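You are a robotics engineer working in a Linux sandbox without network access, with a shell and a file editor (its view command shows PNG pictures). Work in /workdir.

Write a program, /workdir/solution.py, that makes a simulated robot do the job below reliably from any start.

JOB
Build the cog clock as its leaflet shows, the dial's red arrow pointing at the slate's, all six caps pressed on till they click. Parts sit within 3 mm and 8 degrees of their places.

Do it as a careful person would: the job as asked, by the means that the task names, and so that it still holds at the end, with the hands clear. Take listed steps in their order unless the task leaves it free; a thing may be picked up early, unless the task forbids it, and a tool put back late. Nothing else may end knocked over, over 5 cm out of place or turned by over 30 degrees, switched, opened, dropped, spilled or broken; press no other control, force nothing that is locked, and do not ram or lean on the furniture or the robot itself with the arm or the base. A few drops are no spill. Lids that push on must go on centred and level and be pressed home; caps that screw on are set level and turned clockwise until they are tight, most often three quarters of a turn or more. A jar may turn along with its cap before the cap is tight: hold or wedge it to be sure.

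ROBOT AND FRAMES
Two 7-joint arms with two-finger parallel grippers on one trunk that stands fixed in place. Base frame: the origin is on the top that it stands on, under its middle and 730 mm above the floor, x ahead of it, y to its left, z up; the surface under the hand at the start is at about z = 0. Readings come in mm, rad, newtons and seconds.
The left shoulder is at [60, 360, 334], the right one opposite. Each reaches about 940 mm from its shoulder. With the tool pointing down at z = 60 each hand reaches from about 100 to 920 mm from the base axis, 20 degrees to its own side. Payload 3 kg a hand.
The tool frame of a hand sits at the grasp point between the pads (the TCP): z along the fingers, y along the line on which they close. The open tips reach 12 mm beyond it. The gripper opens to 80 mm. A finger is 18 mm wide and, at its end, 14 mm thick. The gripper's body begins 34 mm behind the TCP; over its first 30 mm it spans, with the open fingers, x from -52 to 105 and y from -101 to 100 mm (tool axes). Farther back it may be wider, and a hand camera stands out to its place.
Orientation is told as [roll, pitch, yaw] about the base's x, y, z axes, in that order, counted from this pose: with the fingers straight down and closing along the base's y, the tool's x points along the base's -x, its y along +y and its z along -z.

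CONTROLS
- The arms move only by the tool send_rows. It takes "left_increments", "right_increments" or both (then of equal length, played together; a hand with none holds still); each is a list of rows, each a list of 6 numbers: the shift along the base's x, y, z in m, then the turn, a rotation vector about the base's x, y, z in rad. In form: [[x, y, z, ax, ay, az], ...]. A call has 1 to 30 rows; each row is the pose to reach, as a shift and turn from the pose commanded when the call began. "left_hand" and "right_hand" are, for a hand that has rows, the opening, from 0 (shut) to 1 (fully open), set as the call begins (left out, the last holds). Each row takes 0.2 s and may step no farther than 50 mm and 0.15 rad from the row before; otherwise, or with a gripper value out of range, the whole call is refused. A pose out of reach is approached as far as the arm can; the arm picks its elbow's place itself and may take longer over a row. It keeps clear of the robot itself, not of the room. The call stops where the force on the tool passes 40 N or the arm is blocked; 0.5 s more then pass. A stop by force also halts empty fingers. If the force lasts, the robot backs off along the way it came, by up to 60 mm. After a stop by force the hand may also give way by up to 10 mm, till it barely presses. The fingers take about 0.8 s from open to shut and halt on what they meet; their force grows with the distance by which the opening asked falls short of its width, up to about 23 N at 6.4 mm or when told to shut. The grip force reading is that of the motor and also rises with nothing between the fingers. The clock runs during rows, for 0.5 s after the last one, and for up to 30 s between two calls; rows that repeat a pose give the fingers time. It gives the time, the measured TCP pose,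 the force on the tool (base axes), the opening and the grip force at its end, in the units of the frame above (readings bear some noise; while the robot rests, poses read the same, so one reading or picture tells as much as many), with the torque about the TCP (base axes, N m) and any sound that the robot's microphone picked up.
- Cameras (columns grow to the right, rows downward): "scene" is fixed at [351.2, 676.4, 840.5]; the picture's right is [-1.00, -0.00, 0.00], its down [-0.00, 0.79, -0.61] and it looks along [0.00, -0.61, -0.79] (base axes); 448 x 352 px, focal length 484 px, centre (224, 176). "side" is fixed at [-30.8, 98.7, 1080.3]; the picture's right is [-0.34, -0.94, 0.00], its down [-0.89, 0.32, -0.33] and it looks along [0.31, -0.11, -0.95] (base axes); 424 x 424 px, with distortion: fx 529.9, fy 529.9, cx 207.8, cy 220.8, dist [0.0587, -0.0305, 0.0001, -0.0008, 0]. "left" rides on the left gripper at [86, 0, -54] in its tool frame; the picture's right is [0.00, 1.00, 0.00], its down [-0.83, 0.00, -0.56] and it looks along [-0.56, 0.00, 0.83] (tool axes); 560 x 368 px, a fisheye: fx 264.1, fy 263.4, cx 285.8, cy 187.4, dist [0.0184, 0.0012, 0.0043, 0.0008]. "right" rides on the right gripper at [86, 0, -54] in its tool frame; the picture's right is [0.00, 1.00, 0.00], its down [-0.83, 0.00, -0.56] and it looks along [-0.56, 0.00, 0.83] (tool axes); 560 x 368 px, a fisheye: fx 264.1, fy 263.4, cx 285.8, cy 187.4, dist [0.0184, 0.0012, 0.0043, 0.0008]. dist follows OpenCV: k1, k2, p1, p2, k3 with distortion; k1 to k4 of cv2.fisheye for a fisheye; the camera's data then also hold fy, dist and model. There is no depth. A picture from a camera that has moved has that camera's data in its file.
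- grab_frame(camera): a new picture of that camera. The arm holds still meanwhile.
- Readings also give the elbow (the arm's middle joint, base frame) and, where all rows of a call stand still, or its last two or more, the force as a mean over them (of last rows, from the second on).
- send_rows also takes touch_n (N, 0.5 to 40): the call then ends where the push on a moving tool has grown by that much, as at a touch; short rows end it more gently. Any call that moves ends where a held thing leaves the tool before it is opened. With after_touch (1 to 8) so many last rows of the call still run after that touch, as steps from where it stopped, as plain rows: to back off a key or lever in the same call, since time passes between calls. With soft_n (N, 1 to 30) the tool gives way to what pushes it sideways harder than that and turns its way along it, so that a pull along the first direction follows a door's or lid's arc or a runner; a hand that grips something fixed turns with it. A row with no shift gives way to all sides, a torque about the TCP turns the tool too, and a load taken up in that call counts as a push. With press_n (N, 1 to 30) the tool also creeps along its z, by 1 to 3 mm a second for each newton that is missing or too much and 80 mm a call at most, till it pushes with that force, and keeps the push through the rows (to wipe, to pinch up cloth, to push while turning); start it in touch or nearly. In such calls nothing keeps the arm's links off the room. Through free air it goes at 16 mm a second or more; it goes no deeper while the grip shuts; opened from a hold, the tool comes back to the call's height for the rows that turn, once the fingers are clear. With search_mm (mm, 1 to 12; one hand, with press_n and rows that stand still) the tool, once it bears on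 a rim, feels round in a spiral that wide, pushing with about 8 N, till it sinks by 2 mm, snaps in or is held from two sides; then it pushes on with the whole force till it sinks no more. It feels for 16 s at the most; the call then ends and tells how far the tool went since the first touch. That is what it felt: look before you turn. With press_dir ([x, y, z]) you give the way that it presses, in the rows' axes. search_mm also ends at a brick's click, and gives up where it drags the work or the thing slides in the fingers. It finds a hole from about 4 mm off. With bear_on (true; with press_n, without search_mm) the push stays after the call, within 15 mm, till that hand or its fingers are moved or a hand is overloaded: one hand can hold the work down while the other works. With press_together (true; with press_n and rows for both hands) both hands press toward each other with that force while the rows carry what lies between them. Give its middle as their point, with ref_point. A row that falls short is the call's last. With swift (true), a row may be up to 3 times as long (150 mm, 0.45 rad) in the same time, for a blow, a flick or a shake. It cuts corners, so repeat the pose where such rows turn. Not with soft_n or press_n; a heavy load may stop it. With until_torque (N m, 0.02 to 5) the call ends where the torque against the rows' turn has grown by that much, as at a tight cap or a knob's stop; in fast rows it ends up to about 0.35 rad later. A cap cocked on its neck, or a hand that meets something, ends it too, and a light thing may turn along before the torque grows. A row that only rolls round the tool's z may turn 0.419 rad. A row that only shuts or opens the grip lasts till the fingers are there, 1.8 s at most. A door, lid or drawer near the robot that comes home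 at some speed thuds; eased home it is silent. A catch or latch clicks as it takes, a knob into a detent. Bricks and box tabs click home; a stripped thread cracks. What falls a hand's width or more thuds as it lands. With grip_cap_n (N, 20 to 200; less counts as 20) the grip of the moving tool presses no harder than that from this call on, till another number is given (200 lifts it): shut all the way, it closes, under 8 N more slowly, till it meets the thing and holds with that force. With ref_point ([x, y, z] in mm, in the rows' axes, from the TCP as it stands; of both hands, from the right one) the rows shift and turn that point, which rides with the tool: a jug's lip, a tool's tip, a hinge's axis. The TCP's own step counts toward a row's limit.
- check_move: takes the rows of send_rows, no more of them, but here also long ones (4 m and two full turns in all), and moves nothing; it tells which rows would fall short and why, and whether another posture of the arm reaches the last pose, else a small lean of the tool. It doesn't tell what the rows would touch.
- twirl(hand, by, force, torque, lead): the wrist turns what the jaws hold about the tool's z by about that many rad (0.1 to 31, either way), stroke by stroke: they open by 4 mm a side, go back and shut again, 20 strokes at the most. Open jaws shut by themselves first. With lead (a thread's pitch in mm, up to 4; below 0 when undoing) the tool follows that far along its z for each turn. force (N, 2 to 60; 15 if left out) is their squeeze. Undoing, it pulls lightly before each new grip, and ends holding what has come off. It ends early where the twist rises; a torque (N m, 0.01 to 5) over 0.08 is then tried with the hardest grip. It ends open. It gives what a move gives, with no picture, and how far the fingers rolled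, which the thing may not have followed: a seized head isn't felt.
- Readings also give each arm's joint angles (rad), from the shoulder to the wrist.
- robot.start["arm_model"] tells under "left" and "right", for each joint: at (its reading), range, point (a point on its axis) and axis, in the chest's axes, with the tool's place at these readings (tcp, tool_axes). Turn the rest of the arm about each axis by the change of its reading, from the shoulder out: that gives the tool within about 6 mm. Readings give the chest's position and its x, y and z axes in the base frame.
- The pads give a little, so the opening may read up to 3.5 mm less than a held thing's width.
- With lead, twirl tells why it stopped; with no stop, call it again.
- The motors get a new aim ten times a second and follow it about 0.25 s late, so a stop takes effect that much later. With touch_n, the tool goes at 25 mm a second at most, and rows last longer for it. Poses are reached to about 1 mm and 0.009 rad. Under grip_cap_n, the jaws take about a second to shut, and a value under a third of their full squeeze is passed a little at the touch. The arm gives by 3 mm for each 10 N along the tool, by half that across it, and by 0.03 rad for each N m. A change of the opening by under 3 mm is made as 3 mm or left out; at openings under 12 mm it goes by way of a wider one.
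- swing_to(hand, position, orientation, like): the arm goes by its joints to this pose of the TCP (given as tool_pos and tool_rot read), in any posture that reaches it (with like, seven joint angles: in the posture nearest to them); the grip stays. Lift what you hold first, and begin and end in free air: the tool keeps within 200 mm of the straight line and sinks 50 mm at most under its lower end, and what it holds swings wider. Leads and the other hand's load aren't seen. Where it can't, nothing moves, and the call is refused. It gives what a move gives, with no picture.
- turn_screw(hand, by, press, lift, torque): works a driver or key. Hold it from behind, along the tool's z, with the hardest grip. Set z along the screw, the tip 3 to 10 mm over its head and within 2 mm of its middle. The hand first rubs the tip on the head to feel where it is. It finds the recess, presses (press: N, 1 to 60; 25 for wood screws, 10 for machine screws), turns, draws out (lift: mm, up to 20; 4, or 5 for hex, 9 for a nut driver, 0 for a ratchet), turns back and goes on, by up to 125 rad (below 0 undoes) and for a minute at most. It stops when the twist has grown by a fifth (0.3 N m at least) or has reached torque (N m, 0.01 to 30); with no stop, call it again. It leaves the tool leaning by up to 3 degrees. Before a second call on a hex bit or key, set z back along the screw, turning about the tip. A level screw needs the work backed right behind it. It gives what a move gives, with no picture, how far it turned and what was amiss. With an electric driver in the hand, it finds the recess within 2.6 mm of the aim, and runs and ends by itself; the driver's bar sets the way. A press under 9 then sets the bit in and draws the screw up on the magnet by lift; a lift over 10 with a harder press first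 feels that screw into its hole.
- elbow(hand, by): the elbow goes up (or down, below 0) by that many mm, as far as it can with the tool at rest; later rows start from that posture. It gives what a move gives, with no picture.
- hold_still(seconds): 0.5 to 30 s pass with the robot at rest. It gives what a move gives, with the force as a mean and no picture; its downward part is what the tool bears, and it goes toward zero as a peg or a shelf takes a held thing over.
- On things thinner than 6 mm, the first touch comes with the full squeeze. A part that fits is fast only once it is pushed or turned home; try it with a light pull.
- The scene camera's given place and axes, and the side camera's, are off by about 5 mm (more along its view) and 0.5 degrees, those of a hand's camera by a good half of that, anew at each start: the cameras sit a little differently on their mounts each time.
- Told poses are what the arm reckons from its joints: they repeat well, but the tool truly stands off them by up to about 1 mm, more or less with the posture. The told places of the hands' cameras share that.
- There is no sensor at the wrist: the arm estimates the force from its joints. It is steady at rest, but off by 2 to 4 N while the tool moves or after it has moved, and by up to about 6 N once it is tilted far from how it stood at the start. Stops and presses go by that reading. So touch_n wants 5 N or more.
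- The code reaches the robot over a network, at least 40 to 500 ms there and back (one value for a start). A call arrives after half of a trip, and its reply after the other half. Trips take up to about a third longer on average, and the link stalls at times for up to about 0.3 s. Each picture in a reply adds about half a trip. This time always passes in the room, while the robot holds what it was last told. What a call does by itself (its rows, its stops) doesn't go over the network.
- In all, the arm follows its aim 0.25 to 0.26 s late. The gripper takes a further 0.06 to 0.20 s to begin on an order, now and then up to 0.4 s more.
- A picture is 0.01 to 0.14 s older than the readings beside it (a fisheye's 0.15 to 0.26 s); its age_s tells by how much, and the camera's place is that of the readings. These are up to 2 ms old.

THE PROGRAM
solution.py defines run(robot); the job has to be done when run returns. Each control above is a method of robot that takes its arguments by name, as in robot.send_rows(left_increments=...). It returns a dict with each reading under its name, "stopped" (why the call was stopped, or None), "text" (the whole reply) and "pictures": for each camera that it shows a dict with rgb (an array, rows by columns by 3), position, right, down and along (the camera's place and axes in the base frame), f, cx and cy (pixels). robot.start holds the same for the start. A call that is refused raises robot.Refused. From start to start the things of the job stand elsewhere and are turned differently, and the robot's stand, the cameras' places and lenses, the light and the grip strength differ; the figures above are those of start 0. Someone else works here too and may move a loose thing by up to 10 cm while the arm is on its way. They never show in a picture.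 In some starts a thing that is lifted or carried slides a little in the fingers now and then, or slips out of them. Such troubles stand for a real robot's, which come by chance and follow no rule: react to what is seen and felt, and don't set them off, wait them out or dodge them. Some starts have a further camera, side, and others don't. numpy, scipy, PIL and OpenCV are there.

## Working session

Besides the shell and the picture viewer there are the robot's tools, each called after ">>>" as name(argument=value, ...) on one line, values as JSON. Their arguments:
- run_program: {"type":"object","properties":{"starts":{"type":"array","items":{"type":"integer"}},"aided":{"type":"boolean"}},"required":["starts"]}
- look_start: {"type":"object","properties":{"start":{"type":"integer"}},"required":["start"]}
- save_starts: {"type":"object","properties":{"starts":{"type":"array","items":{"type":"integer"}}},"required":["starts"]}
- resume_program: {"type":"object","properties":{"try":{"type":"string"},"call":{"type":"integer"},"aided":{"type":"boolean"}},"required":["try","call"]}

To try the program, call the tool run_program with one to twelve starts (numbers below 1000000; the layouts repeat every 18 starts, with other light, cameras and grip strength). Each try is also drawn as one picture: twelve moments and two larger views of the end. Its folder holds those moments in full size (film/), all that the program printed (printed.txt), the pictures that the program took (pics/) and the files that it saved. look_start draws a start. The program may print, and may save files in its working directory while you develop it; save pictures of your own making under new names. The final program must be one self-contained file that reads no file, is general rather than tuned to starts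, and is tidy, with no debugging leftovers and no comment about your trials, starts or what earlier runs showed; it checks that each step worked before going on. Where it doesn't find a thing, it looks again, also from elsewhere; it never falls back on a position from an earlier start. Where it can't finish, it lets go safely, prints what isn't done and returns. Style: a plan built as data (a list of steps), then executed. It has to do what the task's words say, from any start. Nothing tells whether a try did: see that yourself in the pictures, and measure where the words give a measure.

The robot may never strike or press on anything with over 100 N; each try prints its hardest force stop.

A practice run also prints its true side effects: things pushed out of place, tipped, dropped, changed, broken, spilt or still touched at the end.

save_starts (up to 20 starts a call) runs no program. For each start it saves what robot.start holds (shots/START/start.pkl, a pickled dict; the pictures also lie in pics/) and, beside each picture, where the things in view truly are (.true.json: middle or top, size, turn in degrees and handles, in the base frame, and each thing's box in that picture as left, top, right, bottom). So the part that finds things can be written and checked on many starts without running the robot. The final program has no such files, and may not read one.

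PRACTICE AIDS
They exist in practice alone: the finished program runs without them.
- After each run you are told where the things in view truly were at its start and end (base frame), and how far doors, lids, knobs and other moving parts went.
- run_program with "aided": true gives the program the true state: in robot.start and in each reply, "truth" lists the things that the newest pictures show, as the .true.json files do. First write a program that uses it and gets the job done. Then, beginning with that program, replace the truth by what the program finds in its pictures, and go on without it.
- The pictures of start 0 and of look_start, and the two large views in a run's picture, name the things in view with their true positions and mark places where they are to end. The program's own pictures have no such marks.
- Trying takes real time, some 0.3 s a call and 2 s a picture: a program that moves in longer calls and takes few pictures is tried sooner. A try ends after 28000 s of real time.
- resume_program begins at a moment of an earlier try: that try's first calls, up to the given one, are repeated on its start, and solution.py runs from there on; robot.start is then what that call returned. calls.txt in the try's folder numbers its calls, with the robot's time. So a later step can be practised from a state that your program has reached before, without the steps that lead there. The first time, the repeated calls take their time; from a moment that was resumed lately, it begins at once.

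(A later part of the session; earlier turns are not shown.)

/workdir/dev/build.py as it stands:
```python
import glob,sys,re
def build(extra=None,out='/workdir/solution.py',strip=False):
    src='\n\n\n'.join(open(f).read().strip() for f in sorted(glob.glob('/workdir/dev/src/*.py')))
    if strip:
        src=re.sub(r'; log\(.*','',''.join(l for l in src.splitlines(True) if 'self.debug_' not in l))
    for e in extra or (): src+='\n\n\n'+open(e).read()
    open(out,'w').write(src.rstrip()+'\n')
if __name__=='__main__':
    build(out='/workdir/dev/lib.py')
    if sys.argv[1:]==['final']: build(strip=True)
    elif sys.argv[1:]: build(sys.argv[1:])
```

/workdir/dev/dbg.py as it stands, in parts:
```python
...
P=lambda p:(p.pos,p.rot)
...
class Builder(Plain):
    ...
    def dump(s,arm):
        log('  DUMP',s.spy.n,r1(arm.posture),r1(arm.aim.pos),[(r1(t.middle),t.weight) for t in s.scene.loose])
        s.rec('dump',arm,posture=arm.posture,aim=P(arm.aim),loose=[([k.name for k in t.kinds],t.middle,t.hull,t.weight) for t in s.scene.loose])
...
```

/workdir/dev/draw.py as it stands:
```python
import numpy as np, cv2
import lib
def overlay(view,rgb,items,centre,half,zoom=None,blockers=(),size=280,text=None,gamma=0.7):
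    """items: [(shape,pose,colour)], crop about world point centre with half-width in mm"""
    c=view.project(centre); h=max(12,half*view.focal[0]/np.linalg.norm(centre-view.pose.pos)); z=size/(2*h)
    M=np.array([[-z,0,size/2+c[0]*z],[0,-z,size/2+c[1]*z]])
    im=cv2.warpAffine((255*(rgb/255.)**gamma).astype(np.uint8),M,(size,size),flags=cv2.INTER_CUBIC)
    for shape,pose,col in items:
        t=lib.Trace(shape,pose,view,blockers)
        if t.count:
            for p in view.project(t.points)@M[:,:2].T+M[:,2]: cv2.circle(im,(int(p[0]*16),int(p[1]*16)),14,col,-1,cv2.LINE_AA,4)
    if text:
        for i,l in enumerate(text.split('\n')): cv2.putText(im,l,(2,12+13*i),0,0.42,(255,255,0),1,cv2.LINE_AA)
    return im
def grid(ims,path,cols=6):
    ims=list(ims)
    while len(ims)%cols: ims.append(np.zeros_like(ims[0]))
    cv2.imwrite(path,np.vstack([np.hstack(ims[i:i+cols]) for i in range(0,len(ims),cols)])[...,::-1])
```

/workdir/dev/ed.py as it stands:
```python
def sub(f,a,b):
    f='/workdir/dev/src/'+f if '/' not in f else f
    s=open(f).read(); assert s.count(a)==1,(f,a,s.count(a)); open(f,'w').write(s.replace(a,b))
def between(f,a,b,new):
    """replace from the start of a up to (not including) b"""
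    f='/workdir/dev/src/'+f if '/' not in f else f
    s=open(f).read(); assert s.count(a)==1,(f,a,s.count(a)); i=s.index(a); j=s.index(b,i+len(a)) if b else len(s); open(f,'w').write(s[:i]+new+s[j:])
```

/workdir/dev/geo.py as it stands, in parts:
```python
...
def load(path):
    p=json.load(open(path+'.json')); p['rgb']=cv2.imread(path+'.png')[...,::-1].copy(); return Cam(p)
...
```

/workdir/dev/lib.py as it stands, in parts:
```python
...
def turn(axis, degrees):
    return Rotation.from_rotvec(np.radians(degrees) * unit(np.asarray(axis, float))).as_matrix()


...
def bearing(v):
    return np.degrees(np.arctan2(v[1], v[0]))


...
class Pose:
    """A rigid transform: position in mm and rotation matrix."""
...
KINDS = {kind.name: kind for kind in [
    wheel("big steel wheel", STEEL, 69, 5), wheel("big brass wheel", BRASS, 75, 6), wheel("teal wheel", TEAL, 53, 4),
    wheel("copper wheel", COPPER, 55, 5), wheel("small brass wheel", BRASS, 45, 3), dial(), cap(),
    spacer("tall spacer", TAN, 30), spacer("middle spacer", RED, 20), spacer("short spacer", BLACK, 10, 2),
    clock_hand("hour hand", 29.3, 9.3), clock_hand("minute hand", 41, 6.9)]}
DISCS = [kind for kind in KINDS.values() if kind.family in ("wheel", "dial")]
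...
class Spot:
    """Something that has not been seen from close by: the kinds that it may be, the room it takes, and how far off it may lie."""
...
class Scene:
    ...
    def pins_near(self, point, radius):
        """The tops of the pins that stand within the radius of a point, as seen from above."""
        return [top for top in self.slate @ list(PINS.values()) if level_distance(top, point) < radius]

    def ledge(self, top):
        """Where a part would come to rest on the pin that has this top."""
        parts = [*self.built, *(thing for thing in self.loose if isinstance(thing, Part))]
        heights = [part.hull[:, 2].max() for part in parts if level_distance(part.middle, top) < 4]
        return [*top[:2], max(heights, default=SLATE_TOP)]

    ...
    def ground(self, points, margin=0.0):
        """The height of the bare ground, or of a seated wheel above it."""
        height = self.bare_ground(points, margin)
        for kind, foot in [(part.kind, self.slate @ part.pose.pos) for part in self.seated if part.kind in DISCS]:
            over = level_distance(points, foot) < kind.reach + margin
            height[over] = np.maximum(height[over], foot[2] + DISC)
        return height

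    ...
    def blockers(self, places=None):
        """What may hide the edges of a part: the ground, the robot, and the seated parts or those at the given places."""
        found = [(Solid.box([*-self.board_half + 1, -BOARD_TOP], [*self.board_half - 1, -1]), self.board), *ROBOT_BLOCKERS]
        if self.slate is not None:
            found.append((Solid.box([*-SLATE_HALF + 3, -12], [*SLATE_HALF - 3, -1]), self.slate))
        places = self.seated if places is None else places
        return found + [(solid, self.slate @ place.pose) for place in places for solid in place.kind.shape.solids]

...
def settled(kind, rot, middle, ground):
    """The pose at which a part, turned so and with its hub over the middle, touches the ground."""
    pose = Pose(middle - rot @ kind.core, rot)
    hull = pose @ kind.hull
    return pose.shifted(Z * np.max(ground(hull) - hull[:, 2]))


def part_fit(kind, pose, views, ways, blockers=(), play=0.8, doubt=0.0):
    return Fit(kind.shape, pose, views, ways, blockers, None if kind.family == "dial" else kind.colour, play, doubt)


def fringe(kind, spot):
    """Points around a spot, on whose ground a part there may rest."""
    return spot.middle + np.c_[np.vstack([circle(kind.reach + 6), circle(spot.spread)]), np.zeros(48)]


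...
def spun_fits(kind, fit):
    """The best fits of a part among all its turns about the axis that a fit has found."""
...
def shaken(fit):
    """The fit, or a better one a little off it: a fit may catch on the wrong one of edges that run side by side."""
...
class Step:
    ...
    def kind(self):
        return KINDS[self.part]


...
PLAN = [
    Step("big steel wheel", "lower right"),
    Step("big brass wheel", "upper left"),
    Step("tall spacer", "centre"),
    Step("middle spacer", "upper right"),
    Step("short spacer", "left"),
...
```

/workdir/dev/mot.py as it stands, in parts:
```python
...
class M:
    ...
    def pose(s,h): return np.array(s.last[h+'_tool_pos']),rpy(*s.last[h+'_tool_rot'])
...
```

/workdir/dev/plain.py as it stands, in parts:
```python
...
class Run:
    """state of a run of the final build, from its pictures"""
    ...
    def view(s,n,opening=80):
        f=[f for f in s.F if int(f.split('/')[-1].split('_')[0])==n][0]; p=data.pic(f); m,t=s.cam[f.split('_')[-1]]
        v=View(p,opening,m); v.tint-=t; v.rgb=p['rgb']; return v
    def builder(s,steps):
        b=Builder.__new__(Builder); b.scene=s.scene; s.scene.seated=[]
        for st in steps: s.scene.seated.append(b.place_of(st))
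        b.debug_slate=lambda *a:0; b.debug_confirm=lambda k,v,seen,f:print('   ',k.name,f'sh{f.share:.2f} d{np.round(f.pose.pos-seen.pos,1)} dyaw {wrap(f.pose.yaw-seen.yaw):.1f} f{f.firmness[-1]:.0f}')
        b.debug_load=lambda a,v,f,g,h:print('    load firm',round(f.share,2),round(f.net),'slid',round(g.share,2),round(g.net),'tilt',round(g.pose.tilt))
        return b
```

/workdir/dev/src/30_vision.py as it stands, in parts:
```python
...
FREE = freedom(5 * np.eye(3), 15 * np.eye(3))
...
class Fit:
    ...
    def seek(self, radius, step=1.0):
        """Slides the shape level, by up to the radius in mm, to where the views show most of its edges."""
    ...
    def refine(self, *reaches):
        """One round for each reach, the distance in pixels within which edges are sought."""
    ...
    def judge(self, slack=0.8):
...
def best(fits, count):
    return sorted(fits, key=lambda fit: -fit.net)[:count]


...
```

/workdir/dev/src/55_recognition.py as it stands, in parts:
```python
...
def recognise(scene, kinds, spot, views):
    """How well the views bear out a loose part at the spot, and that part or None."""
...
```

```bash
cd /workdir; cat /tmp/t81.txt; cut -c1-220 runs/082_start1630/log.txt | head -40
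```

```text
[-424. -592.] [347. 590.] [164.85399811 370.48541316]
(1495, 1502) 0 None 67
(1728, 1733) 0 None 61
(1740, 1743) 0 None 52
STEP 4 short spacer right t 456 cpu 1
 stock 36 15 slate [394.5, -95.2, 24.0] 11.9
 examine 50 p11 [232.6, 91.9, 17.0] 10 -> ('hour hand', [229.9, 88.2, 16.5], 'e[-0.2, -0.4, -0.5] tilt 0/0 ey 0.5') 3s
 examine 64 p13 [181.0, 312.2, 5.0] 10 -> ('short spacer', [181.8, 312.1, 8.2], 'e[-0.2, -0.8, 0.2] tilt 87/90 ey 0.0') 4s
 take 64 short spacer 0 None  0s
 take 64 short spacer 198 None  2s
 take 64 short spacer 302 None  2s
  # 75 check (row 7: the arm would meet the robot's body; short by 4.0 mm and 0.0 rad; no clear posture
  # 76 check (row 13: the arm would meet the robot's body; short by 10.0 mm and 0.0 rad; no clear postu
  # 78 check (row 15: the arm would meet the robot's body; short by 61.0 mm and 0.0 rad; no clear postu
  # 86 check (row 15: the arm would meet the robot's body; short by 10.0 mm and 0.0 rad; no clear postu
  # 88 check (row 15: the arm would meet the robot's body; short by 61.0 mm and 0.0 rad; no clear postu
  # 93 check (row 19: the arm would meet the robot's body; short by 21.0 mm and 0.0 rad; no clear postu
 push 103 short spacer [181.8, 312.1, 8.2] ('right', [187.6, 336.7, 27.7], 'tilt', 30, 'to', [168.1, 252.8, 8.2]) 1s
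 examine 123 p15 [168.1, 252.8, 8.2] 25 -> ('short spacer', [173.8, 273.9, 8.0], 'e[-0.2, -1.0, -0.0] tilt 90/90 ey 0.0') 3s
 take 123 short spacer 0 None  0s
  # 130 check (row 18: the arm would meet the robot's body; short by 4.0 mm and 0.0 rad; no clear postur
  # 136 check (row 15: the arm would meet the robot's body; short by 5.0 mm and 0.0 rad; no clear postur
  # 142 check (row 19: the arm would meet the robot's body; short by 11.0 mm and 0.0 rad; no clear postu
  # 144 check (row 29: the arm would meet the robot's body; short by 9.0 mm and 0.0 rad; no clear postur
 take 145 short spacer 225 None  3s
 take 158 short spacer 778 ('right', 16.6, 'hub', [-6.1, -0.0, 10.6], 'tilt', 40, 'yaw', 10, 'j', [0.9, 0.1, 1.5]) p16 sh0.66 d[0.2, 0.9] 2s
  # 159 send_rows {} [238.5, 182.4, 159.3] F [1.7, -0.2, 1.9] w 0.0 the held thing left the tool ['heard: thud']
  TROUBLE the short spacer slipped out of the fingers
 examine 175 p18 [236.4, 182.0, 20.0] 40 -> ('short spacer', [236.8, 179.8, 20.0], 'e[-0.3, -1.2, -0.0] tilt 90/90 ey 0.0') 2s
 take 175 short spacer 0 None  0s
 take 189 short spacer 24 ('left', 14.9, 'hub', [-6.3, -0.0, 9.0], 'tilt', 50, 'yaw', -100, 'j', [0.3, 0.2, 2.7]) p19 sh0.60 d[-0.2, -0.4] 1s
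  # 192 send_rows {'touch_n': 7} [327.2, 148.1, 30.4] F [4.1, 2.1, 2.5] w 14.9 touch 
 aside 194 [327.2, 150.9, 20.0] tilt 90
 examine 201 p21 [327.2, 150.9, 20.0] 30 -> ('short spacer', [326.3, 151.1, 20.1], 'e[-0.7, -0.9, 0.1] tilt 89/90 ey 0.0') 4s
 take 201 short spacer 0 None  0s
 take 211 short spacer 24 ('left', 14.6, 'hub', [-0.5, -0.0, 13.6], 'tilt', 53, 'yaw', -89, 'j', [0.5, 0.1, 2.3]) p22 sh0.60 d[-0.5, -0.2] 1s
  # 216 send_rows {'touch_n': 7} [330.7, 77.8, 29.9] F [0.8, -1.7, -0.6] w 14.6 touch 
 aside 218 [326.8, 71.0, 17.4] tilt 3
 examine 233 p24 [326.8, 71.0, 17.4] 12 -> ('short spacer', [325.8, 69.8, 17.0], 'e[-1.1, -1.2, 0.0] tilt 0/0 ey 0.0') 3s
 take 247 short spacer 96 ('left', 14.9, 'hub', [-0.2, 0.0, 10.5], 'tilt', 12, 'yaw', -45, 'j', [0.3, 0.0, 2.6]) p25 sh0.64 d[-0.2, 0.1] 0s
  load 252 p26 firm sh0.62 net35 d[-1.1, -0.0, -0.0] r[0.0, 0.0] e[-0.8, -1.2, -1.7] tilt 0/0 ey 0.0 | -7
  slate sh0.86 d[0.5, -0.0, 0.1] yaw 12.0 tilt 0.1
  entry 256 True nudge,brink (0, 0) [-0.1, -0.3] at [-0.3, -0.4] depth 4.1 left
  bottom 258 -0.6
```

```bash
cd /workdir; tail -8 runs/082_start1630/log.txt | cut -c1-200; cd dev; cat > t_81.py <<'EOF'
from plain import *
from draw import *
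import time
from multiprocessing import Pool
r=Run('081_start1633'); b=r.builder(PLAN[:14]); kind=KINDS['dial']; scene=r.scene; scene.slate=Pose([369,-112,24],turn(Z,-159))
def one(a):
    ns,m,sp=a; out=[]
    views=[r.view(n) for n in ns]; spot=Spot([kind],np.array(m,float),None,1,sp); blockers=scene.blockers(); t=time.time()
    say=lambda tag,F:out.append(f'{tag} {time.time()-t:.0f}s '+' | '.join(f'{f.net:.0f} {f.share:.2f} {np.round(f.pose@kind.core)} {f.pose.tilt:.0f} {bearing(f.pose.axis):.0f}' for f in F))
    rots = [turn(Z, yaw) @ turn(X, tilt) for tilt in range(15, 180, 15) for yaw in np.linspace(0, 360, round(18 * np.sin(np.radians(tilt))), endpoint=False)]
    ledges = [scene.ledge(top)[2] for top in scene.pins_near(spot.middle, spot.spread)]
    levels=np.unique([*scene.ground(fringe(kind, spot)), *ledges]); out.append(str(levels))
    poses = [settled(kind, rot, spot.middle, lambda _: l) for rot in rots for l in levels]
    fits = best((part_fit(kind, pose, views, FREE, blockers, doubt=-0.2).seek(spot.spread,2) for pose in poses), 20); say('seek',fits[:8])
    fits = best((fit.refine(8, 6, 4, 3, 3, 2).judge() for fit in fits), 3); say('ref',fits)
    sh=[shaken(f) for f in fits]; say('shaken',sh)
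    fits = best([spun for fit in fits for spun in spun_fits(kind, fit)],3); say('spun',fits); say('spun+shaken',[shaken(fits[0])])
    fits = best([spun for fit in sh for spun in spun_fits(kind, fit)],3); say('shaken+spun',fits)
    return out,[overlay(v,v.rgb,[(kind.shape,fits[0].pose,(0,255,0))],np.array([345,-137,61.]),60,blockers=blockers,size=400) for v in views]
with Pool(2) as P: R=P.map(one,[((1495,1502),[369,-113,29],40),((1728,1733),[359,-138,29],34)])
for o,_ in R: print('\n'.join(o))
grid(R[0][1]+R[1][1],'/workdir/view/a.png',4)
EOF
python t_81.py
```

```text
  bottom 258 -0.6
  load 259 p27 firm sh0.36 net2 d[-0.2, 0.0, -0.0] r[0.0, -0.0] e[-1.1, -1.8, -1.4] tilt 0/0 ey 0.0 | 3
  seated 261 -0.6 
  slate sh0.88 d[-0.0, -0.2, -0.0] yaw 12.0 tilt 0.1
  confirm 262 p28 sh0.35 d[0.0, -0.0, -0.1] dyaw 0.0 f17 short spacer e[-0.2, -0.6, -0.0] tilt 0/0 ey 0.0
  slate sh0.92 d[-0.7, 0.6, 1.0] yaw 11.8 tilt 0.1
  confirm 275 p29 sh0.48 d[0.0, -0.0, -0.7] dyaw 0.0 f30 short spacer e[-0.9, -0.3, 0.4] tilt 0/0 ey 0.0
END 281 p29 t 854 cpu 40
[24. 27. 47. 54.]
seek 55s 428 0.00 [ 341. -135.   56.] 135 48 | 402 0.00 [ 337. -135.   53.] 135 48 | 394 0.00 [ 345. -135.   61.] 120 45 | 389 0.00 [ 345. -145.   68.] 60 -135 | 381 0.00 [ 341. -141.   65.] 60 -135 | 341 0.00 [ 337. -151.   59.] 45 -118 | 340 0.00 [ 347. -135.   64.] 120 45 | 320 0.00 [ 409. -121.   73.] 150 -170
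ref 56s 171 0.36 [ 342. -136.   56.] 135 51 | 106 0.29 [ 337. -139.   47.] 148 32 | 105 0.27 [ 337. -143.   57.] 136 72
shaken 62s 271 0.36 [ 343. -134.   59.] 133 54 | 259 0.40 [ 345. -148.   50.] 146 33 | 172 0.30 [ 339. -139.   62.] 137 70
spun 62s 178 0.37 [ 342. -136.   56.] 135 52 | 176 0.36 [ 342. -136.   56.] 135 52 | 176 0.36 [ 342. -136.   56.] 135 52
spun+shaken 63s 263 0.36 [ 343. -134.   59.] 133 54
shaken+spun 64s 268 0.36 [ 343. -134.   59.] 133 54 | 268 0.36 [ 343. -134.   59.] 133 54 | 266 0.36 [ 343. -134.   59.] 133 54
[24. 27. 37. 47. 54.]
seek 49s 528 0.00 [ 343. -138.   56.] 135 48 | 480 0.00 [ 355. -156.   73.] 150 30 | 468 0.00 [ 349. -152.   66.] 150 30 | 466 0.00 [ 341. -140.   59.] 45 -145 | 466 0.00 [ 341. -138.   53.] 135 48 | 465 0.00 [ 345. -148.   62.] 45 -145 | 458 0.00 [ 349. -144.   66.] 135 48 | 453 0.00 [ 343. -156.   56.] 150 30
ref 50s 293 0.44 [ 344. -138.   57.] 136 49 | 259 0.38 [ 348. -144.   65.] 136 49 | 249 0.36 [ 354. -156.   72.] 151 30
shaken 52s 347 0.46 [ 345. -137.   55.] 136 47 | 259 0.38 [ 348. -144.   65.] 136 49 | 249 0.36 [ 354. -156.   72.] 151 30
spun 53s 313 0.45 [ 344. -139.   58.] 136 49 | 312 0.45 [ 344. -139.   58.] 136 49 | 310 0.45 [ 344. -139.   58.] 136 49
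spun+shaken 54s 346 0.46 [ 345. -140.   58.] 137 48
shaken+spun 55s 342 0.45 [ 345. -138.   55.] 136 47 | 342 0.45 [ 345. -138.   55.] 136 47 | 342 0.45 [ 345. -138.   55.] 136 47
```

View /workdir/view/a.png

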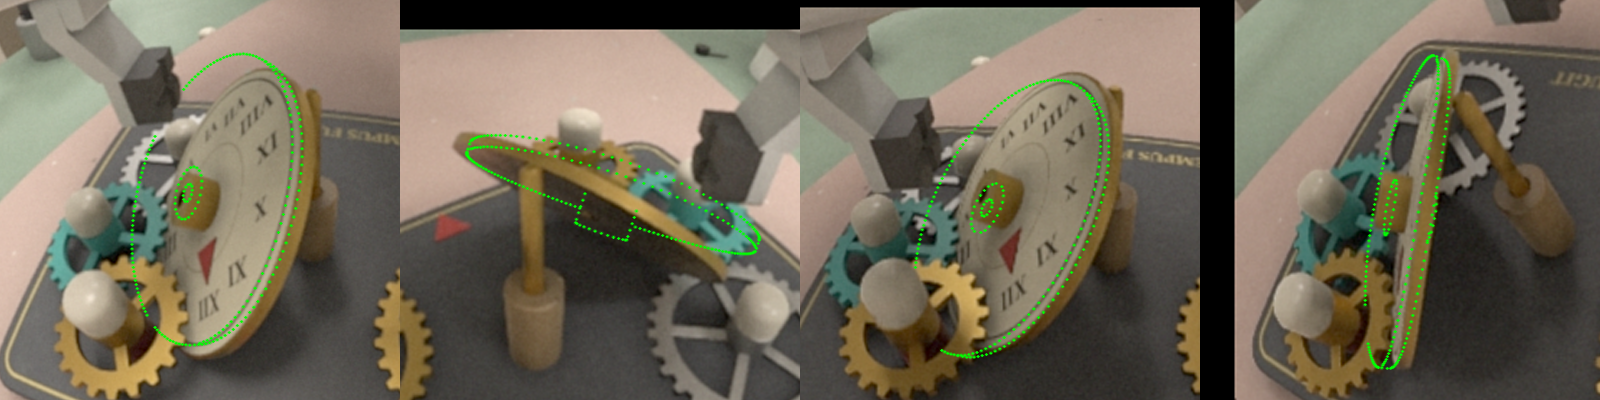

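```bash
cd /workdir/dev; python - <<'EOF'
s=open('t_81.py').read()
i=s.index("    fits = best((part_fit(kind, pose"); j=s.index("    return out,")
s=s[:i]+'''    cache=f'/tmp/seek{ns[0]}.pkl'
    if not os.path.exists(cache): pickle.dump([(f.pose.pos,f.pose.rot) for f in best((part_fit(kind, pose, views, FREE, blockers, doubt=-0.2).seek(spot.spread,2) for pose in poses), 20)],open(cache,'wb'))
    fits=[part_fit(kind,Pose(*p),views,FREE,blockers,doubt=-0.2) for p in pickle.load(open(cache,'rb'))]
    fits = [fit.refine(8, 6, 4, 3, 3, 2).judge() for fit in fits]
    for f in fits: say('',[f,shaken(f)])
'''+s[j:]
open('t_81.py','w').write(s)
EOF
python t_81.py
```

```text
[24. 27. 47. 54.]
 58s 171 0.36 [ 342. -136.   56.] 135 51 | 271 0.36 [ 343. -134.   59.] 133 54
 60s 60 0.24 [ 336. -136.   53.] 137 46 | 215 0.42 [ 340. -135.   55.] 135 55
 61s 5 0.17 [ 345. -135.   61.] 120 47 | 5 0.17 [ 345. -135.   61.] 120 47
 65s -5 0.17 [ 344. -144.   67.] 59 -133 | 736 0.60 [ 346. -139.   61.] 50 -136
 69s 26 0.20 [ 341. -141.   64.] 59 -137 | 744 0.61 [ 346. -139.   61.] 50 -136
 70s 49 0.20 [ 338. -151.   58.] 45 -120 | 97 0.23 [ 338. -153.   56.] 45 -121
 72s -55 0.15 [ 346. -134.   62.] 120 48 | 149 0.26 [ 348. -131.   60.] 126 48
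 73s -51 0.13 [ 409. -122.   73.] 150 -166 | 38 0.20 [ 412. -122.   71.] 151 -164
 75s -13 0.17 [ 354. -153.   83.] 45 -145 | 67 0.23 [ 352. -153.   82.] 49 -141
 76s 92 0.25 [ 335. -138.   48.] 149 30 | 134 0.32 [ 334. -140.   52.] 149 32
 78s 56 0.21 [ 409. -115.   66.] 153 -126 | 76 0.23 [ 411. -117.   65.] 154 -130
 80s -1 0.20 [ 407. -116.   56.] 133 131 | 93 0.24 [ 409. -115.   55.] 126 126
 81s 105 0.27 [ 337. -143.   57.] 136 72 | 172 0.30 [ 339. -139.   62.] 137 70
 82s -2 0.17 [ 361. -150.   83.] 135 19 | 46 0.22 [ 361. -150.   83.] 130 17
 84s 9 0.20 [ 408. -119.   53.] 134 136 | 100 0.24 [ 409. -121.   49.] 140 137
 85s 58 0.25 [ 338. -133.   52.] 136 21 | 93 0.29 [ 336. -134.   54.] 135 21
 86s 47 0.18 [ 339. -148.   62.] 46 -117 | 87 0.23 [ 336. -147.   63.] 46 -115
 87s 47 0.24 [ 338. -129.   55.] 136 22 | 118 0.28 [ 337. -128.   55.] 141 23
 90s 106 0.29 [ 337. -139.   47.] 148 32 | 259 0.40 [ 345. -148.   50.] 146 33
 91s 80 0.24 [ 405. -105.   54.] 165 135 | 131 0.28 [ 406. -104.   57.] 164 124
[24. 27. 37. 47. 54.]
 51s 293 0.44 [ 344. -138.   57.] 136 49 | 347 0.46 [ 345. -137.   55.] 136 47
 52s 249 0.36 [ 354. -156.   72.] 151 30 | 249 0.36 [ 354. -156.   72.] 151 30
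 53s 242 0.38 [ 348. -151.   66.] 149 34 | 267 0.39 [ 348. -151.   66.] 148 44
 56s 180 0.32 [ 342. -140.   61.] 46 -144 | 709 0.69 [ 346. -138.   62.] 50 -136
 57s 229 0.41 [ 345. -138.   57.] 134 47 | 335 0.45 [ 347. -137.   59.] 133 46
 59s 192 0.31 [ 346. -148.   65.] 46 -143 | 265 0.36 [ 349. -146.   63.] 45 -144
 59s 259 0.38 [ 348. -144.   65.] 136 49 | 259 0.38 [ 348. -144.   65.] 136 49
 60s 175 0.32 [ 345. -157.   58.] 149 31 | 230 0.36 [ 345. -158.   59.] 155 29
 61s 212 0.30 [ 354. -156.   72.] 45 -146 | 237 0.32 [ 352. -153.   71.] 46 -144
 63s 196 0.30 [ 344. -153.   73.] 151 66 | 279 0.38 [ 343. -153.   71.] 154 64
 65s 109 0.27 [ 349. -146.   61.] 122 23 | 184 0.33 [ 347. -146.   58.] 121 31
 66s 144 0.29 [ 353. -147.   76.] 135 49 | 180 0.34 [ 351. -148.   73.] 134 51
 69s 105 0.26 [ 342. -129.   67.] 61 -135 | 691 0.68 [ 346. -138.   62.] 50 -136
 71s 146 0.30 [ 352. -127.   65.] 119 44 | 188 0.33 [ 352. -126.   66.] 118 43
 72s 129 0.33 [ 330. -167.   44.] 152 29 | 167 0.34 [ 333. -166.   42.] 152 28
 73s 86 0.25 [ 353. -148.   64.] 122 22 | 155 0.33 [ 352. -148.   63.] 128 21
 74s 136 0.28 [ 358. -138.   73.] 120 46 | 195 0.32 [ 359. -137.   76.] 121 45
 75s 148 0.28 [ 360. -143.   65.] 60 -158 | 148 0.28 [ 360. -143.   65.] 60 -158
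 76s 157 0.28 [ 345. -136.   67.] 59 -135 | 157 0.28 [ 345. -136.   67.] 59 -135
 77s 152 0.29 [ 360. -141.   77.] 60 -157 | 206 0.33 [ 359. -142.   75.] 61 -156
```

```bash
cd /workdir && wc -l dev/src/*.py && cat dev/src/55_recognition.py
```

```text
   137 dev/src/10_geometry.py
    78 dev/src/20_shapes.py
   154 dev/src/25_catalogue.py
   312 dev/src/30_vision.py
   210 dev/src/40_linkage.py
   290 dev/src/50_scene.py
   140 dev/src/55_recognition.py
   217 dev/src/60_room.py
   137 dev/src/65_grasps.py
   148 dev/src/70_robot.py
   211 dev/src/75_handler.py
   311 dev/src/80_builder.py
    38 dev/src/90_plan.py
  2383 total


# ---------------------------------------------------------------- telling parts and their poses


def resting_turns(kind):
    """The rotations at which the round body of a part may rest on level ground."""
    if kind in DISCS:
        yaws = np.arange(0, kind.period, 12) if kind.family == "wheel" else [0]
        return [turn(Z, yaw) @ turn(X, flip) for yaw in yaws for flip in (0, 180)]
    lying = [turn(Z, yaw) @ turn(X, 90) for yaw in range(0, 360 if kind.family == "cap" else 180, 20)]
    return [np.eye(3), *lying] + [turn(X, 180)] * (kind.family == "cap")


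def settled(kind, rot, middle, ground):
    """The pose at which a part, turned so and with its hub over the middle, touches the ground."""
    pose = Pose(middle - rot @ kind.core, rot)
    hull = pose @ kind.hull
    return pose.shifted(Z * np.max(ground(hull) - hull[:, 2]))


def part_fit(kind, pose, views, ways, blockers=(), play=0.8, doubt=0.0):
    return Fit(kind.shape, pose, views, ways, blockers, None if kind.family == "dial" else kind.colour, play, doubt)


def fringe(kind, spot):
    """Points around a spot, on whose ground a part there may rest."""
    return spot.middle + np.c_[np.vstack([circle(kind.reach + 6), circle(spot.spread)]), np.zeros(48)]


def body_fits(scene, kind, spot, views):
    """The best fits of a part without its blade: flat on each level nearby, or leaning on a step between two."""
    middle, around = spot.middle, fringe(kind, spot)
    levels, uphill = np.unique(scene.ground(around)), (around - middle).T @ scene.ground(around)
    body = replace(kind, shape=hub(kind.hub, kind.height), hull=drum(kind.hub, 0, kind.height)) if kind.family == "hand" else kind
    flat = [(settled(body, rot, middle, lambda _: level), FLAT, 0.02 * (rot[2, 2] < 0.9))
            for level in levels for rot in resting_turns(kind)]
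    leans = [turn(np.cross(uphill, Z), degrees) for degrees in ((10, 20) if kind in DISCS else (15, 30, 45)) if len(levels) > 1]
    leaning = [(settled(body, lean @ rot, middle, lambda _: level), FREE, 0.05)
               for level in levels[:-1] for lean in leans for rot in resting_turns(kind) if rot[2, 2] > 0 or kind in SMALL]
    fits = [part_fit(body, pose, views, ways, scene.blockers(), doubt=doubt).seek(spot.spread)
            for pose, ways, doubt in flat + leaning]
    return best((fit.refine(4, 3, 3, 2).judge() for fit in best(fits, 12)), 4)


def spun_fits(kind, fit):
    """The best fits of a part among all its turns about the axis that a fit has found."""
    flips = [np.eye(3)] + [turn(X, 180)] * (kind.family == "hand")
    poses = [fit.pose.turned(fit.pose.rot @ turn(Z, yaw) @ flip @ fit.pose.rot.T, fit.pose @ kind.core)
             for yaw in range(0, 360, 6) for flip in flips]
    fits = best((part_fit(kind, pose, fit.views[-1:], fit.ways, fit.blockers).judge(2.5) for pose in poses), 3)
    return [part_fit(kind, spun.pose, fit.views, fit.ways, fit.blockers, doubt=fit.doubt).refine(5, 4, 3, 2).judge()
            for spun in fits]


def shaken(fit):
    """The fit, or a better one a little off it: a fit may catch on the wrong one of edges that run side by side."""
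    pose = fit.pose
    poses = [pose.shifted(3 * way) for way in (*pose.rot.T, *-pose.rot.T)]
    poses += [pose.turned(turn(way, degrees)) for way in pose.rot.T[:2] for degrees in (-5, 5)]
    others = [Fit(fit.shape, other, fit.views, FREE, fit.blockers, fit.colour, fit.play, fit.doubt) for other in poses]
    other = best_fit(others, 5, 4, 3, 3, 2, 2)
    return shaken(other) if other.net > fit.net + 20 else fit


def pin_fit(kind, pose, views, blockers, play=0.8):
    """A fit of a part that can only slide along its pin and turn about it."""
    return part_fit(kind.tinged, pose, views, freedom([0.4 * X, 0.4 * Y, 3 * Z], [8 * Z] if kind.period else []), blockers, play)


def threaded_fits(scene, kind, spot, views):
    """The good fits of a part that has come to rest on a pin near the spot. A bare hub looks much like a cap."""
    poses = [Pose(scene.ledge(top), turn(Z, yaw)) for top in scene.pins_near(spot.middle, spot.spread)
             for yaw in np.arange(0, kind.period or 1, 6)]
    fits = best((pin_fit(kind, pose, views, scene.blockers()).judge(2.5) for pose in poses), 4)
    least = {"cap": 0.53, "spacer": 0.26}.get(kind.family, 0.35)
    return [fit for fit in fits if fit.refine(6, 4, 3, 2, 2).judge().share > least]


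def resting_fits(scene, kind, spot, views):
    """The good fits of a part that lies about flat, or sits on a pin."""
    fits = body_fits(scene, kind, spot, views)
    if kind.period == 360:
        fits = [spun for fit in fits[:2] for spun in spun_fits(kind, fit)]
    fits += [part_fit(kind, fit.pose, views, FREE, fit.blockers, doubt=0.05).refine(5, 4, 3, 3, 2, 2).judge()
             for fit in best(fits, 3)]
    return [fit for fit in fits + threaded_fits(scene, kind, spot, views) if fit.share > (0.27 if kind.colour.dark else 0.38)]


def propped_fits(scene, kind, spot, views):
    """The good fits of a part that leans at any angle, as against a pin. A wheel's spokes are left out at first.

    Caps and dark parts are not sought so: among that many poses, some would fit anywhere.
    """
    if kind.family == "cap" or kind.colour.dark:
        return []
    ring = hub(8, 12).prism(circle(kind.reach - 7.5, 36)[::-1], 0, DISC, convex=False)
    body, blockers = replace(kind.tinged, shape=ring) if kind.family == "wheel" else kind, scene.blockers()
    ledges = [scene.ledge(top)[2] for top in scene.pins_near(spot.middle, spot.spread)]
    rots = [turn(Z, yaw) @ turn(X, tilt) for tilt in range(15, 180 if kind in DISCS else 91, 15)
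            for yaw in np.linspace(0, 360, round(18 * np.sin(np.radians(tilt))), endpoint=False)]
    poses = [settled(body, rot, spot.middle, lambda _: level)
             for level in np.unique([*scene.ground(fringe(kind, spot)), *ledges]) for rot in rots]
    step = 2 if kind in DISCS and spot.spread > 20 else 1
    fits = best((part_fit(body, pose, views, FREE, blockers, doubt=-0.2).seek(spot.spread, step) for pose in poses), 20)
    fits = best((fit.refine(8, 6, 4, 3, 3, 2).judge() for fit in fits), 3)
    if kind.period:
        fits = [spun for fit in fits for spun in spun_fits(kind.tinged, fit)]
    return [fit for fit in fits + [shaken(*best(fits, 1))] if fit.share > 0.48]


def showings(scene, kind, spot, views):
    """The lists of views in which to seek a part: these and, if it is dark and may lie on the slate, their dimmed twins."""
    if not kind.colour.dark or rectangle_distance(scene.slate, SLATE_HALF, spot.middle) > spot.spread - 10:
        return [views]
    points, twins = Grid(Pose(spot.middle), (-50, -50), (50, 50), 3).at_height(SLATE_TOP).reshape(-1, 3), []
    for view in views:
        bare = points[(scene.ground(points) == SLATE_TOP) & view.sees(points, scene.blockers())]
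        if len(bare):
            twins.append(view.dimmed(bare, kind.colour.dull))
            twins[-1].blockers = view.blockers + [(solid, scene.slate) for solid in PIN_SOLIDS]
    return [views, twins] if twins else [views]


def recognise(scene, kinds, spot, views):
    """How well the views bear out a loose part at the spot, and that part or None."""
    taken = [(solid, other.pose) for other in scene.built for solid in other.kind.shape.solids]
    sought = [(kind, shown) for kind in scene.unseated(kinds) for shown in showings(scene, kind, spot, views)]
    for search, ground in (resting_fits, scene.ground), (propped_fits, scene.bare_ground):
        found = []
        for kind, shown in sought:
            for fit in search(scene, kind, spot, shown):
                part = Part(kind, fit.pose)
                sunk = np.max(ground(part.hull, -4) - part.hull[:, 2], initial=0)
                bore = part.pose @ np.outer((0, 1, 2), kind.core)
                if sunk < 4 and (not taken or all(solids_gap(taken, bore) > (-2, 2.5, -2))):
                    found.append((fit.net, part.carried(Pose(sunk * Z)).head_up()))
        if found:
            return max(found, key=lambda entry: entry[0])
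    return 0, None
```

```bash
cd /workdir && cat dev/plain.py; cat dev/t_77.py; ls dev | head -100
```

```text
from recs import *
class Run:
    """state of a run of the final build, from its pictures"""
    def __init__(s,name):
        s.d='/workdir/runs/'+name; s.F=files(s.d); s.cam={}; V=[]
        for side,n in(('left',4),('right',5)):
            P=[data.pic(f) for f in s.F if f.endswith(side)][:n]; m=find_mount(P[0],80); own=[View(p,80,m) for p in P]
            t=commonest_tint(np.vstack([v.board_tint() for v in own])); s.cam[side]=m,t
            for v in own: v.tint-=t
            V+=own
        s.scene=Scene(V); s.scene.find_slate(V)
    def view(s,n,opening=80):
        f=[f for f in s.F if int(f.split('/')[-1].split('_')[0])==n][0]; p=data.pic(f); m,t=s.cam[f.split('_')[-1]]
        v=View(p,opening,m); v.tint-=t; v.rgb=p['rgb']; return v
    def builder(s,steps):
        b=Builder.__new__(Builder); b.scene=s.scene; s.scene.seated=[]
        for st in steps: s.scene.seated.append(b.place_of(st))
        b.debug_slate=lambda *a:0; b.debug_confirm=lambda k,v,seen,f:print('   ',k.name,f'sh{f.share:.2f} d{np.round(f.pose.pos-seen.pos,1)} dyaw {wrap(f.pose.yaw-seen.yaw):.1f} f{f.firmness[-1]:.0f}')
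        b.debug_load=lambda a,v,f,g,h:print('    load firm',round(f.share,2),round(f.net),'slid',round(g.share,2),round(g.net),'tilt',round(g.pose.tilt))
        return b
from plain import *
from draw import *
import time
ims=[]
def show(r,kind,spot,ns):
    V=[r.view(n) for n in ns]; sc=r.scene; t=time.time()
    fits=body_fits(sc,kind,spot,V)
    fits+=[part_fit(kind,f.pose,V,FREE,f.blockers,doubt=0.05).refine(5,4,3,3,2,2).judge() for f in best(fits,3)]
    fits+=threaded_fits(sc,kind,spot,V)
    for f in best(fits,4): print(ns,'rest',round(f.net),round(f.share,2),np.round(f.pose@kind.core,1),round(f.pose.tilt))
    pf=propped_fits(sc,kind,spot,V)
    for f in best(pf,2): print(ns,'prop',round(f.net),round(f.share,2),np.round(f.pose@kind.core,1),round(f.pose.tilt))
    net,p=recognise(sc,[kind],spot,V); print('  ->',round(net),p and (np.round(p.middle,1),round(p.pose.tilt)),round(time.time()-t))
    f=best(fits,1)[0]
    for v,n in zip(V,ns):
        ims.append(overlay(v,v.rgb,[],spot.middle,45 if kind in DISCS else 28,text=str(n),gamma=0.6)); ims.append(overlay(v,v.rgb,[(kind.shape,f.pose,(0,255,0))],spot.middle,45 if kind in DISCS else 28,gamma=0.6))
r=Run('077_start1615'); r.builder(PLAN[:7]); k=KINDS['copper wheel']
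show(r,k,Spot([k],np.array([453.,69,17]),None,1),(562,569))
show(r,k,Spot([k],np.array([453.,63,17]),None,1),(642,649))
r=Run('077_start1625'); r.builder(PLAN[:5]); k=KINDS['short spacer']
show(r,k,Spot([k],np.array([410.,7,29]),None,1,10),(556,563))
show(r,k,Spot([k],np.array([403.,3,31]),None,1,10),(1041,1048,1055))
show(r,k,Spot([k],np.array([403.,3,31]),None,1,10),(1202,1210,1217))
grid(ims,'/workdir/view/a.png',6)
ba_slate.py
brief.py
build.py
data.py
dbg.py
draw.py
ed.py
final_066.py
final_074.py
final_077.py
final_081.py
gather.py
geo.py
hard.pkl
lib.py
mot.py
mot0.py
pics.py
plain.py
pn.py
recs.py
scan1.py
scan2.py
scanview.py
selfmap.py
sheet.py
src
src_018
src_036
src_038
src_046
src_052
src_062
src_066
src_074
src_077
src_081
survey_old.py
t_77.py
t_77b.py
t_79.py
t_81.py
t_a.py
t_align.py
t_audit.py
t_audit2.py
t_bias.py
t_bot.py
t_c9.py
t_cap.py
t_cap2.py
t_caps.py
t_conf.py
t_cover.py
t_dark.py
t_dark2.py
t_dark3.py
t_dial.py
t_dk.py
t_dk2.py
t_dk3.py
t_dk4.py
t_dk5.py
t_dump.py
t_edge.py
t_faint.py
t_flip.py
t_hard.py
t_ik.py
t_l.py
t_like.py
t_moves.py
t_near.py
t_opts.py
t_orc.py
t_p10.py
t_p11.py
t_p2.py
t_p3.py
t_p4.py
t_p5.py
t_p6.py
t_p7.py
t_p8.py
t_p9.py
t_picks.py
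t_pre.py
t_prop.py
t_prop0.py
t_prop2.py
t_push.py
t_q.py
t_reach.py
t_rec.py
t_right.py
t_self.py
t_self2.py
t_self3.py
t_self4.py
t_self5.py
```

```bash
cd /workdir/dev && cat > e1.py <<'EOF'
from ed import *
sub('55_recognition.py','''    fits = best((fit.refine(8, 6, 4, 3, 3, 2).judge() for fit in fits), 3)
    if kind.period:''','''    fits = [fit.refine(8, 6, 4, 3, 3, 2).judge() for fit in fits]
    fits = best([shaken(fit) if rank < 8 and kind in DISCS else fit for rank, fit in enumerate(fits)], 3)
    if kind.period:''')
EOF
python e1.py && rm e1.py && cd .. && python dev/build.py final && cat > dev/t_83.py <<'EOF'
from plain import *
import time,sys
def rec(r,kind,spot,ns):
    V=[r.view(n) for n in ns]; t=time.time()
    net,p=recognise(r.scene,[kind],spot,V); print(ns,'->',round(net),p and (np.round(p.middle,1),round(p.pose.tilt),round(p.pose.yaw)),round(time.time()-t),flush=True)
if sys.argv[1]=='a':
    r=Run('081_start1633'); r.scene.slate=Pose(np.array([369.,-112,24]),turn(Z,-159)) if 0 else r.scene.slate
    print(r.scene.slate.pos,r.scene.slate.yaw)
    r.scene.slate=Pose(np.array([369.,-112,r.scene.slate.pos[2]]),turn(Z,-159))
    r.builder(PLAN[:14]); k=KINDS['dial']
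    rec(r,k,Spot([k],np.array([369.,-113,29]),None,1,40),(1495,1502))
    rec(r,k,Spot([k],np.array([359.,-138,29]),None,1,34),(1728,1733))
EOF
nproc; (timeout 550 python dev/t_83.py a &  timeout 550 python dev/t_77.py | grep -- '->'; wait)
```

```text
2
  -> 602 (array([452.8,  64.4,  24.3]), 14) 23
  -> 596 (array([452.9,  64.3,  24.3]), 14) 20
  -> 22 (array([406.8,   3.8,  32. ]), 90) 1
  -> 52 (array([404.4,   3.8,  32. ]), 90) 2
  -> 52 (array([404.8,   3.7,  32.1]), 88) 2
[ 370.21145356 -111.89430958   24.        ] -158.9968141398769
(1495, 1502) -> 747 (array([ 345.9, -138.6,   61.6]), 50, -79) 80
(1728, 1733) -> 741 (array([ 345.9, -137.8,   61.8]), 50, -147) 73
```

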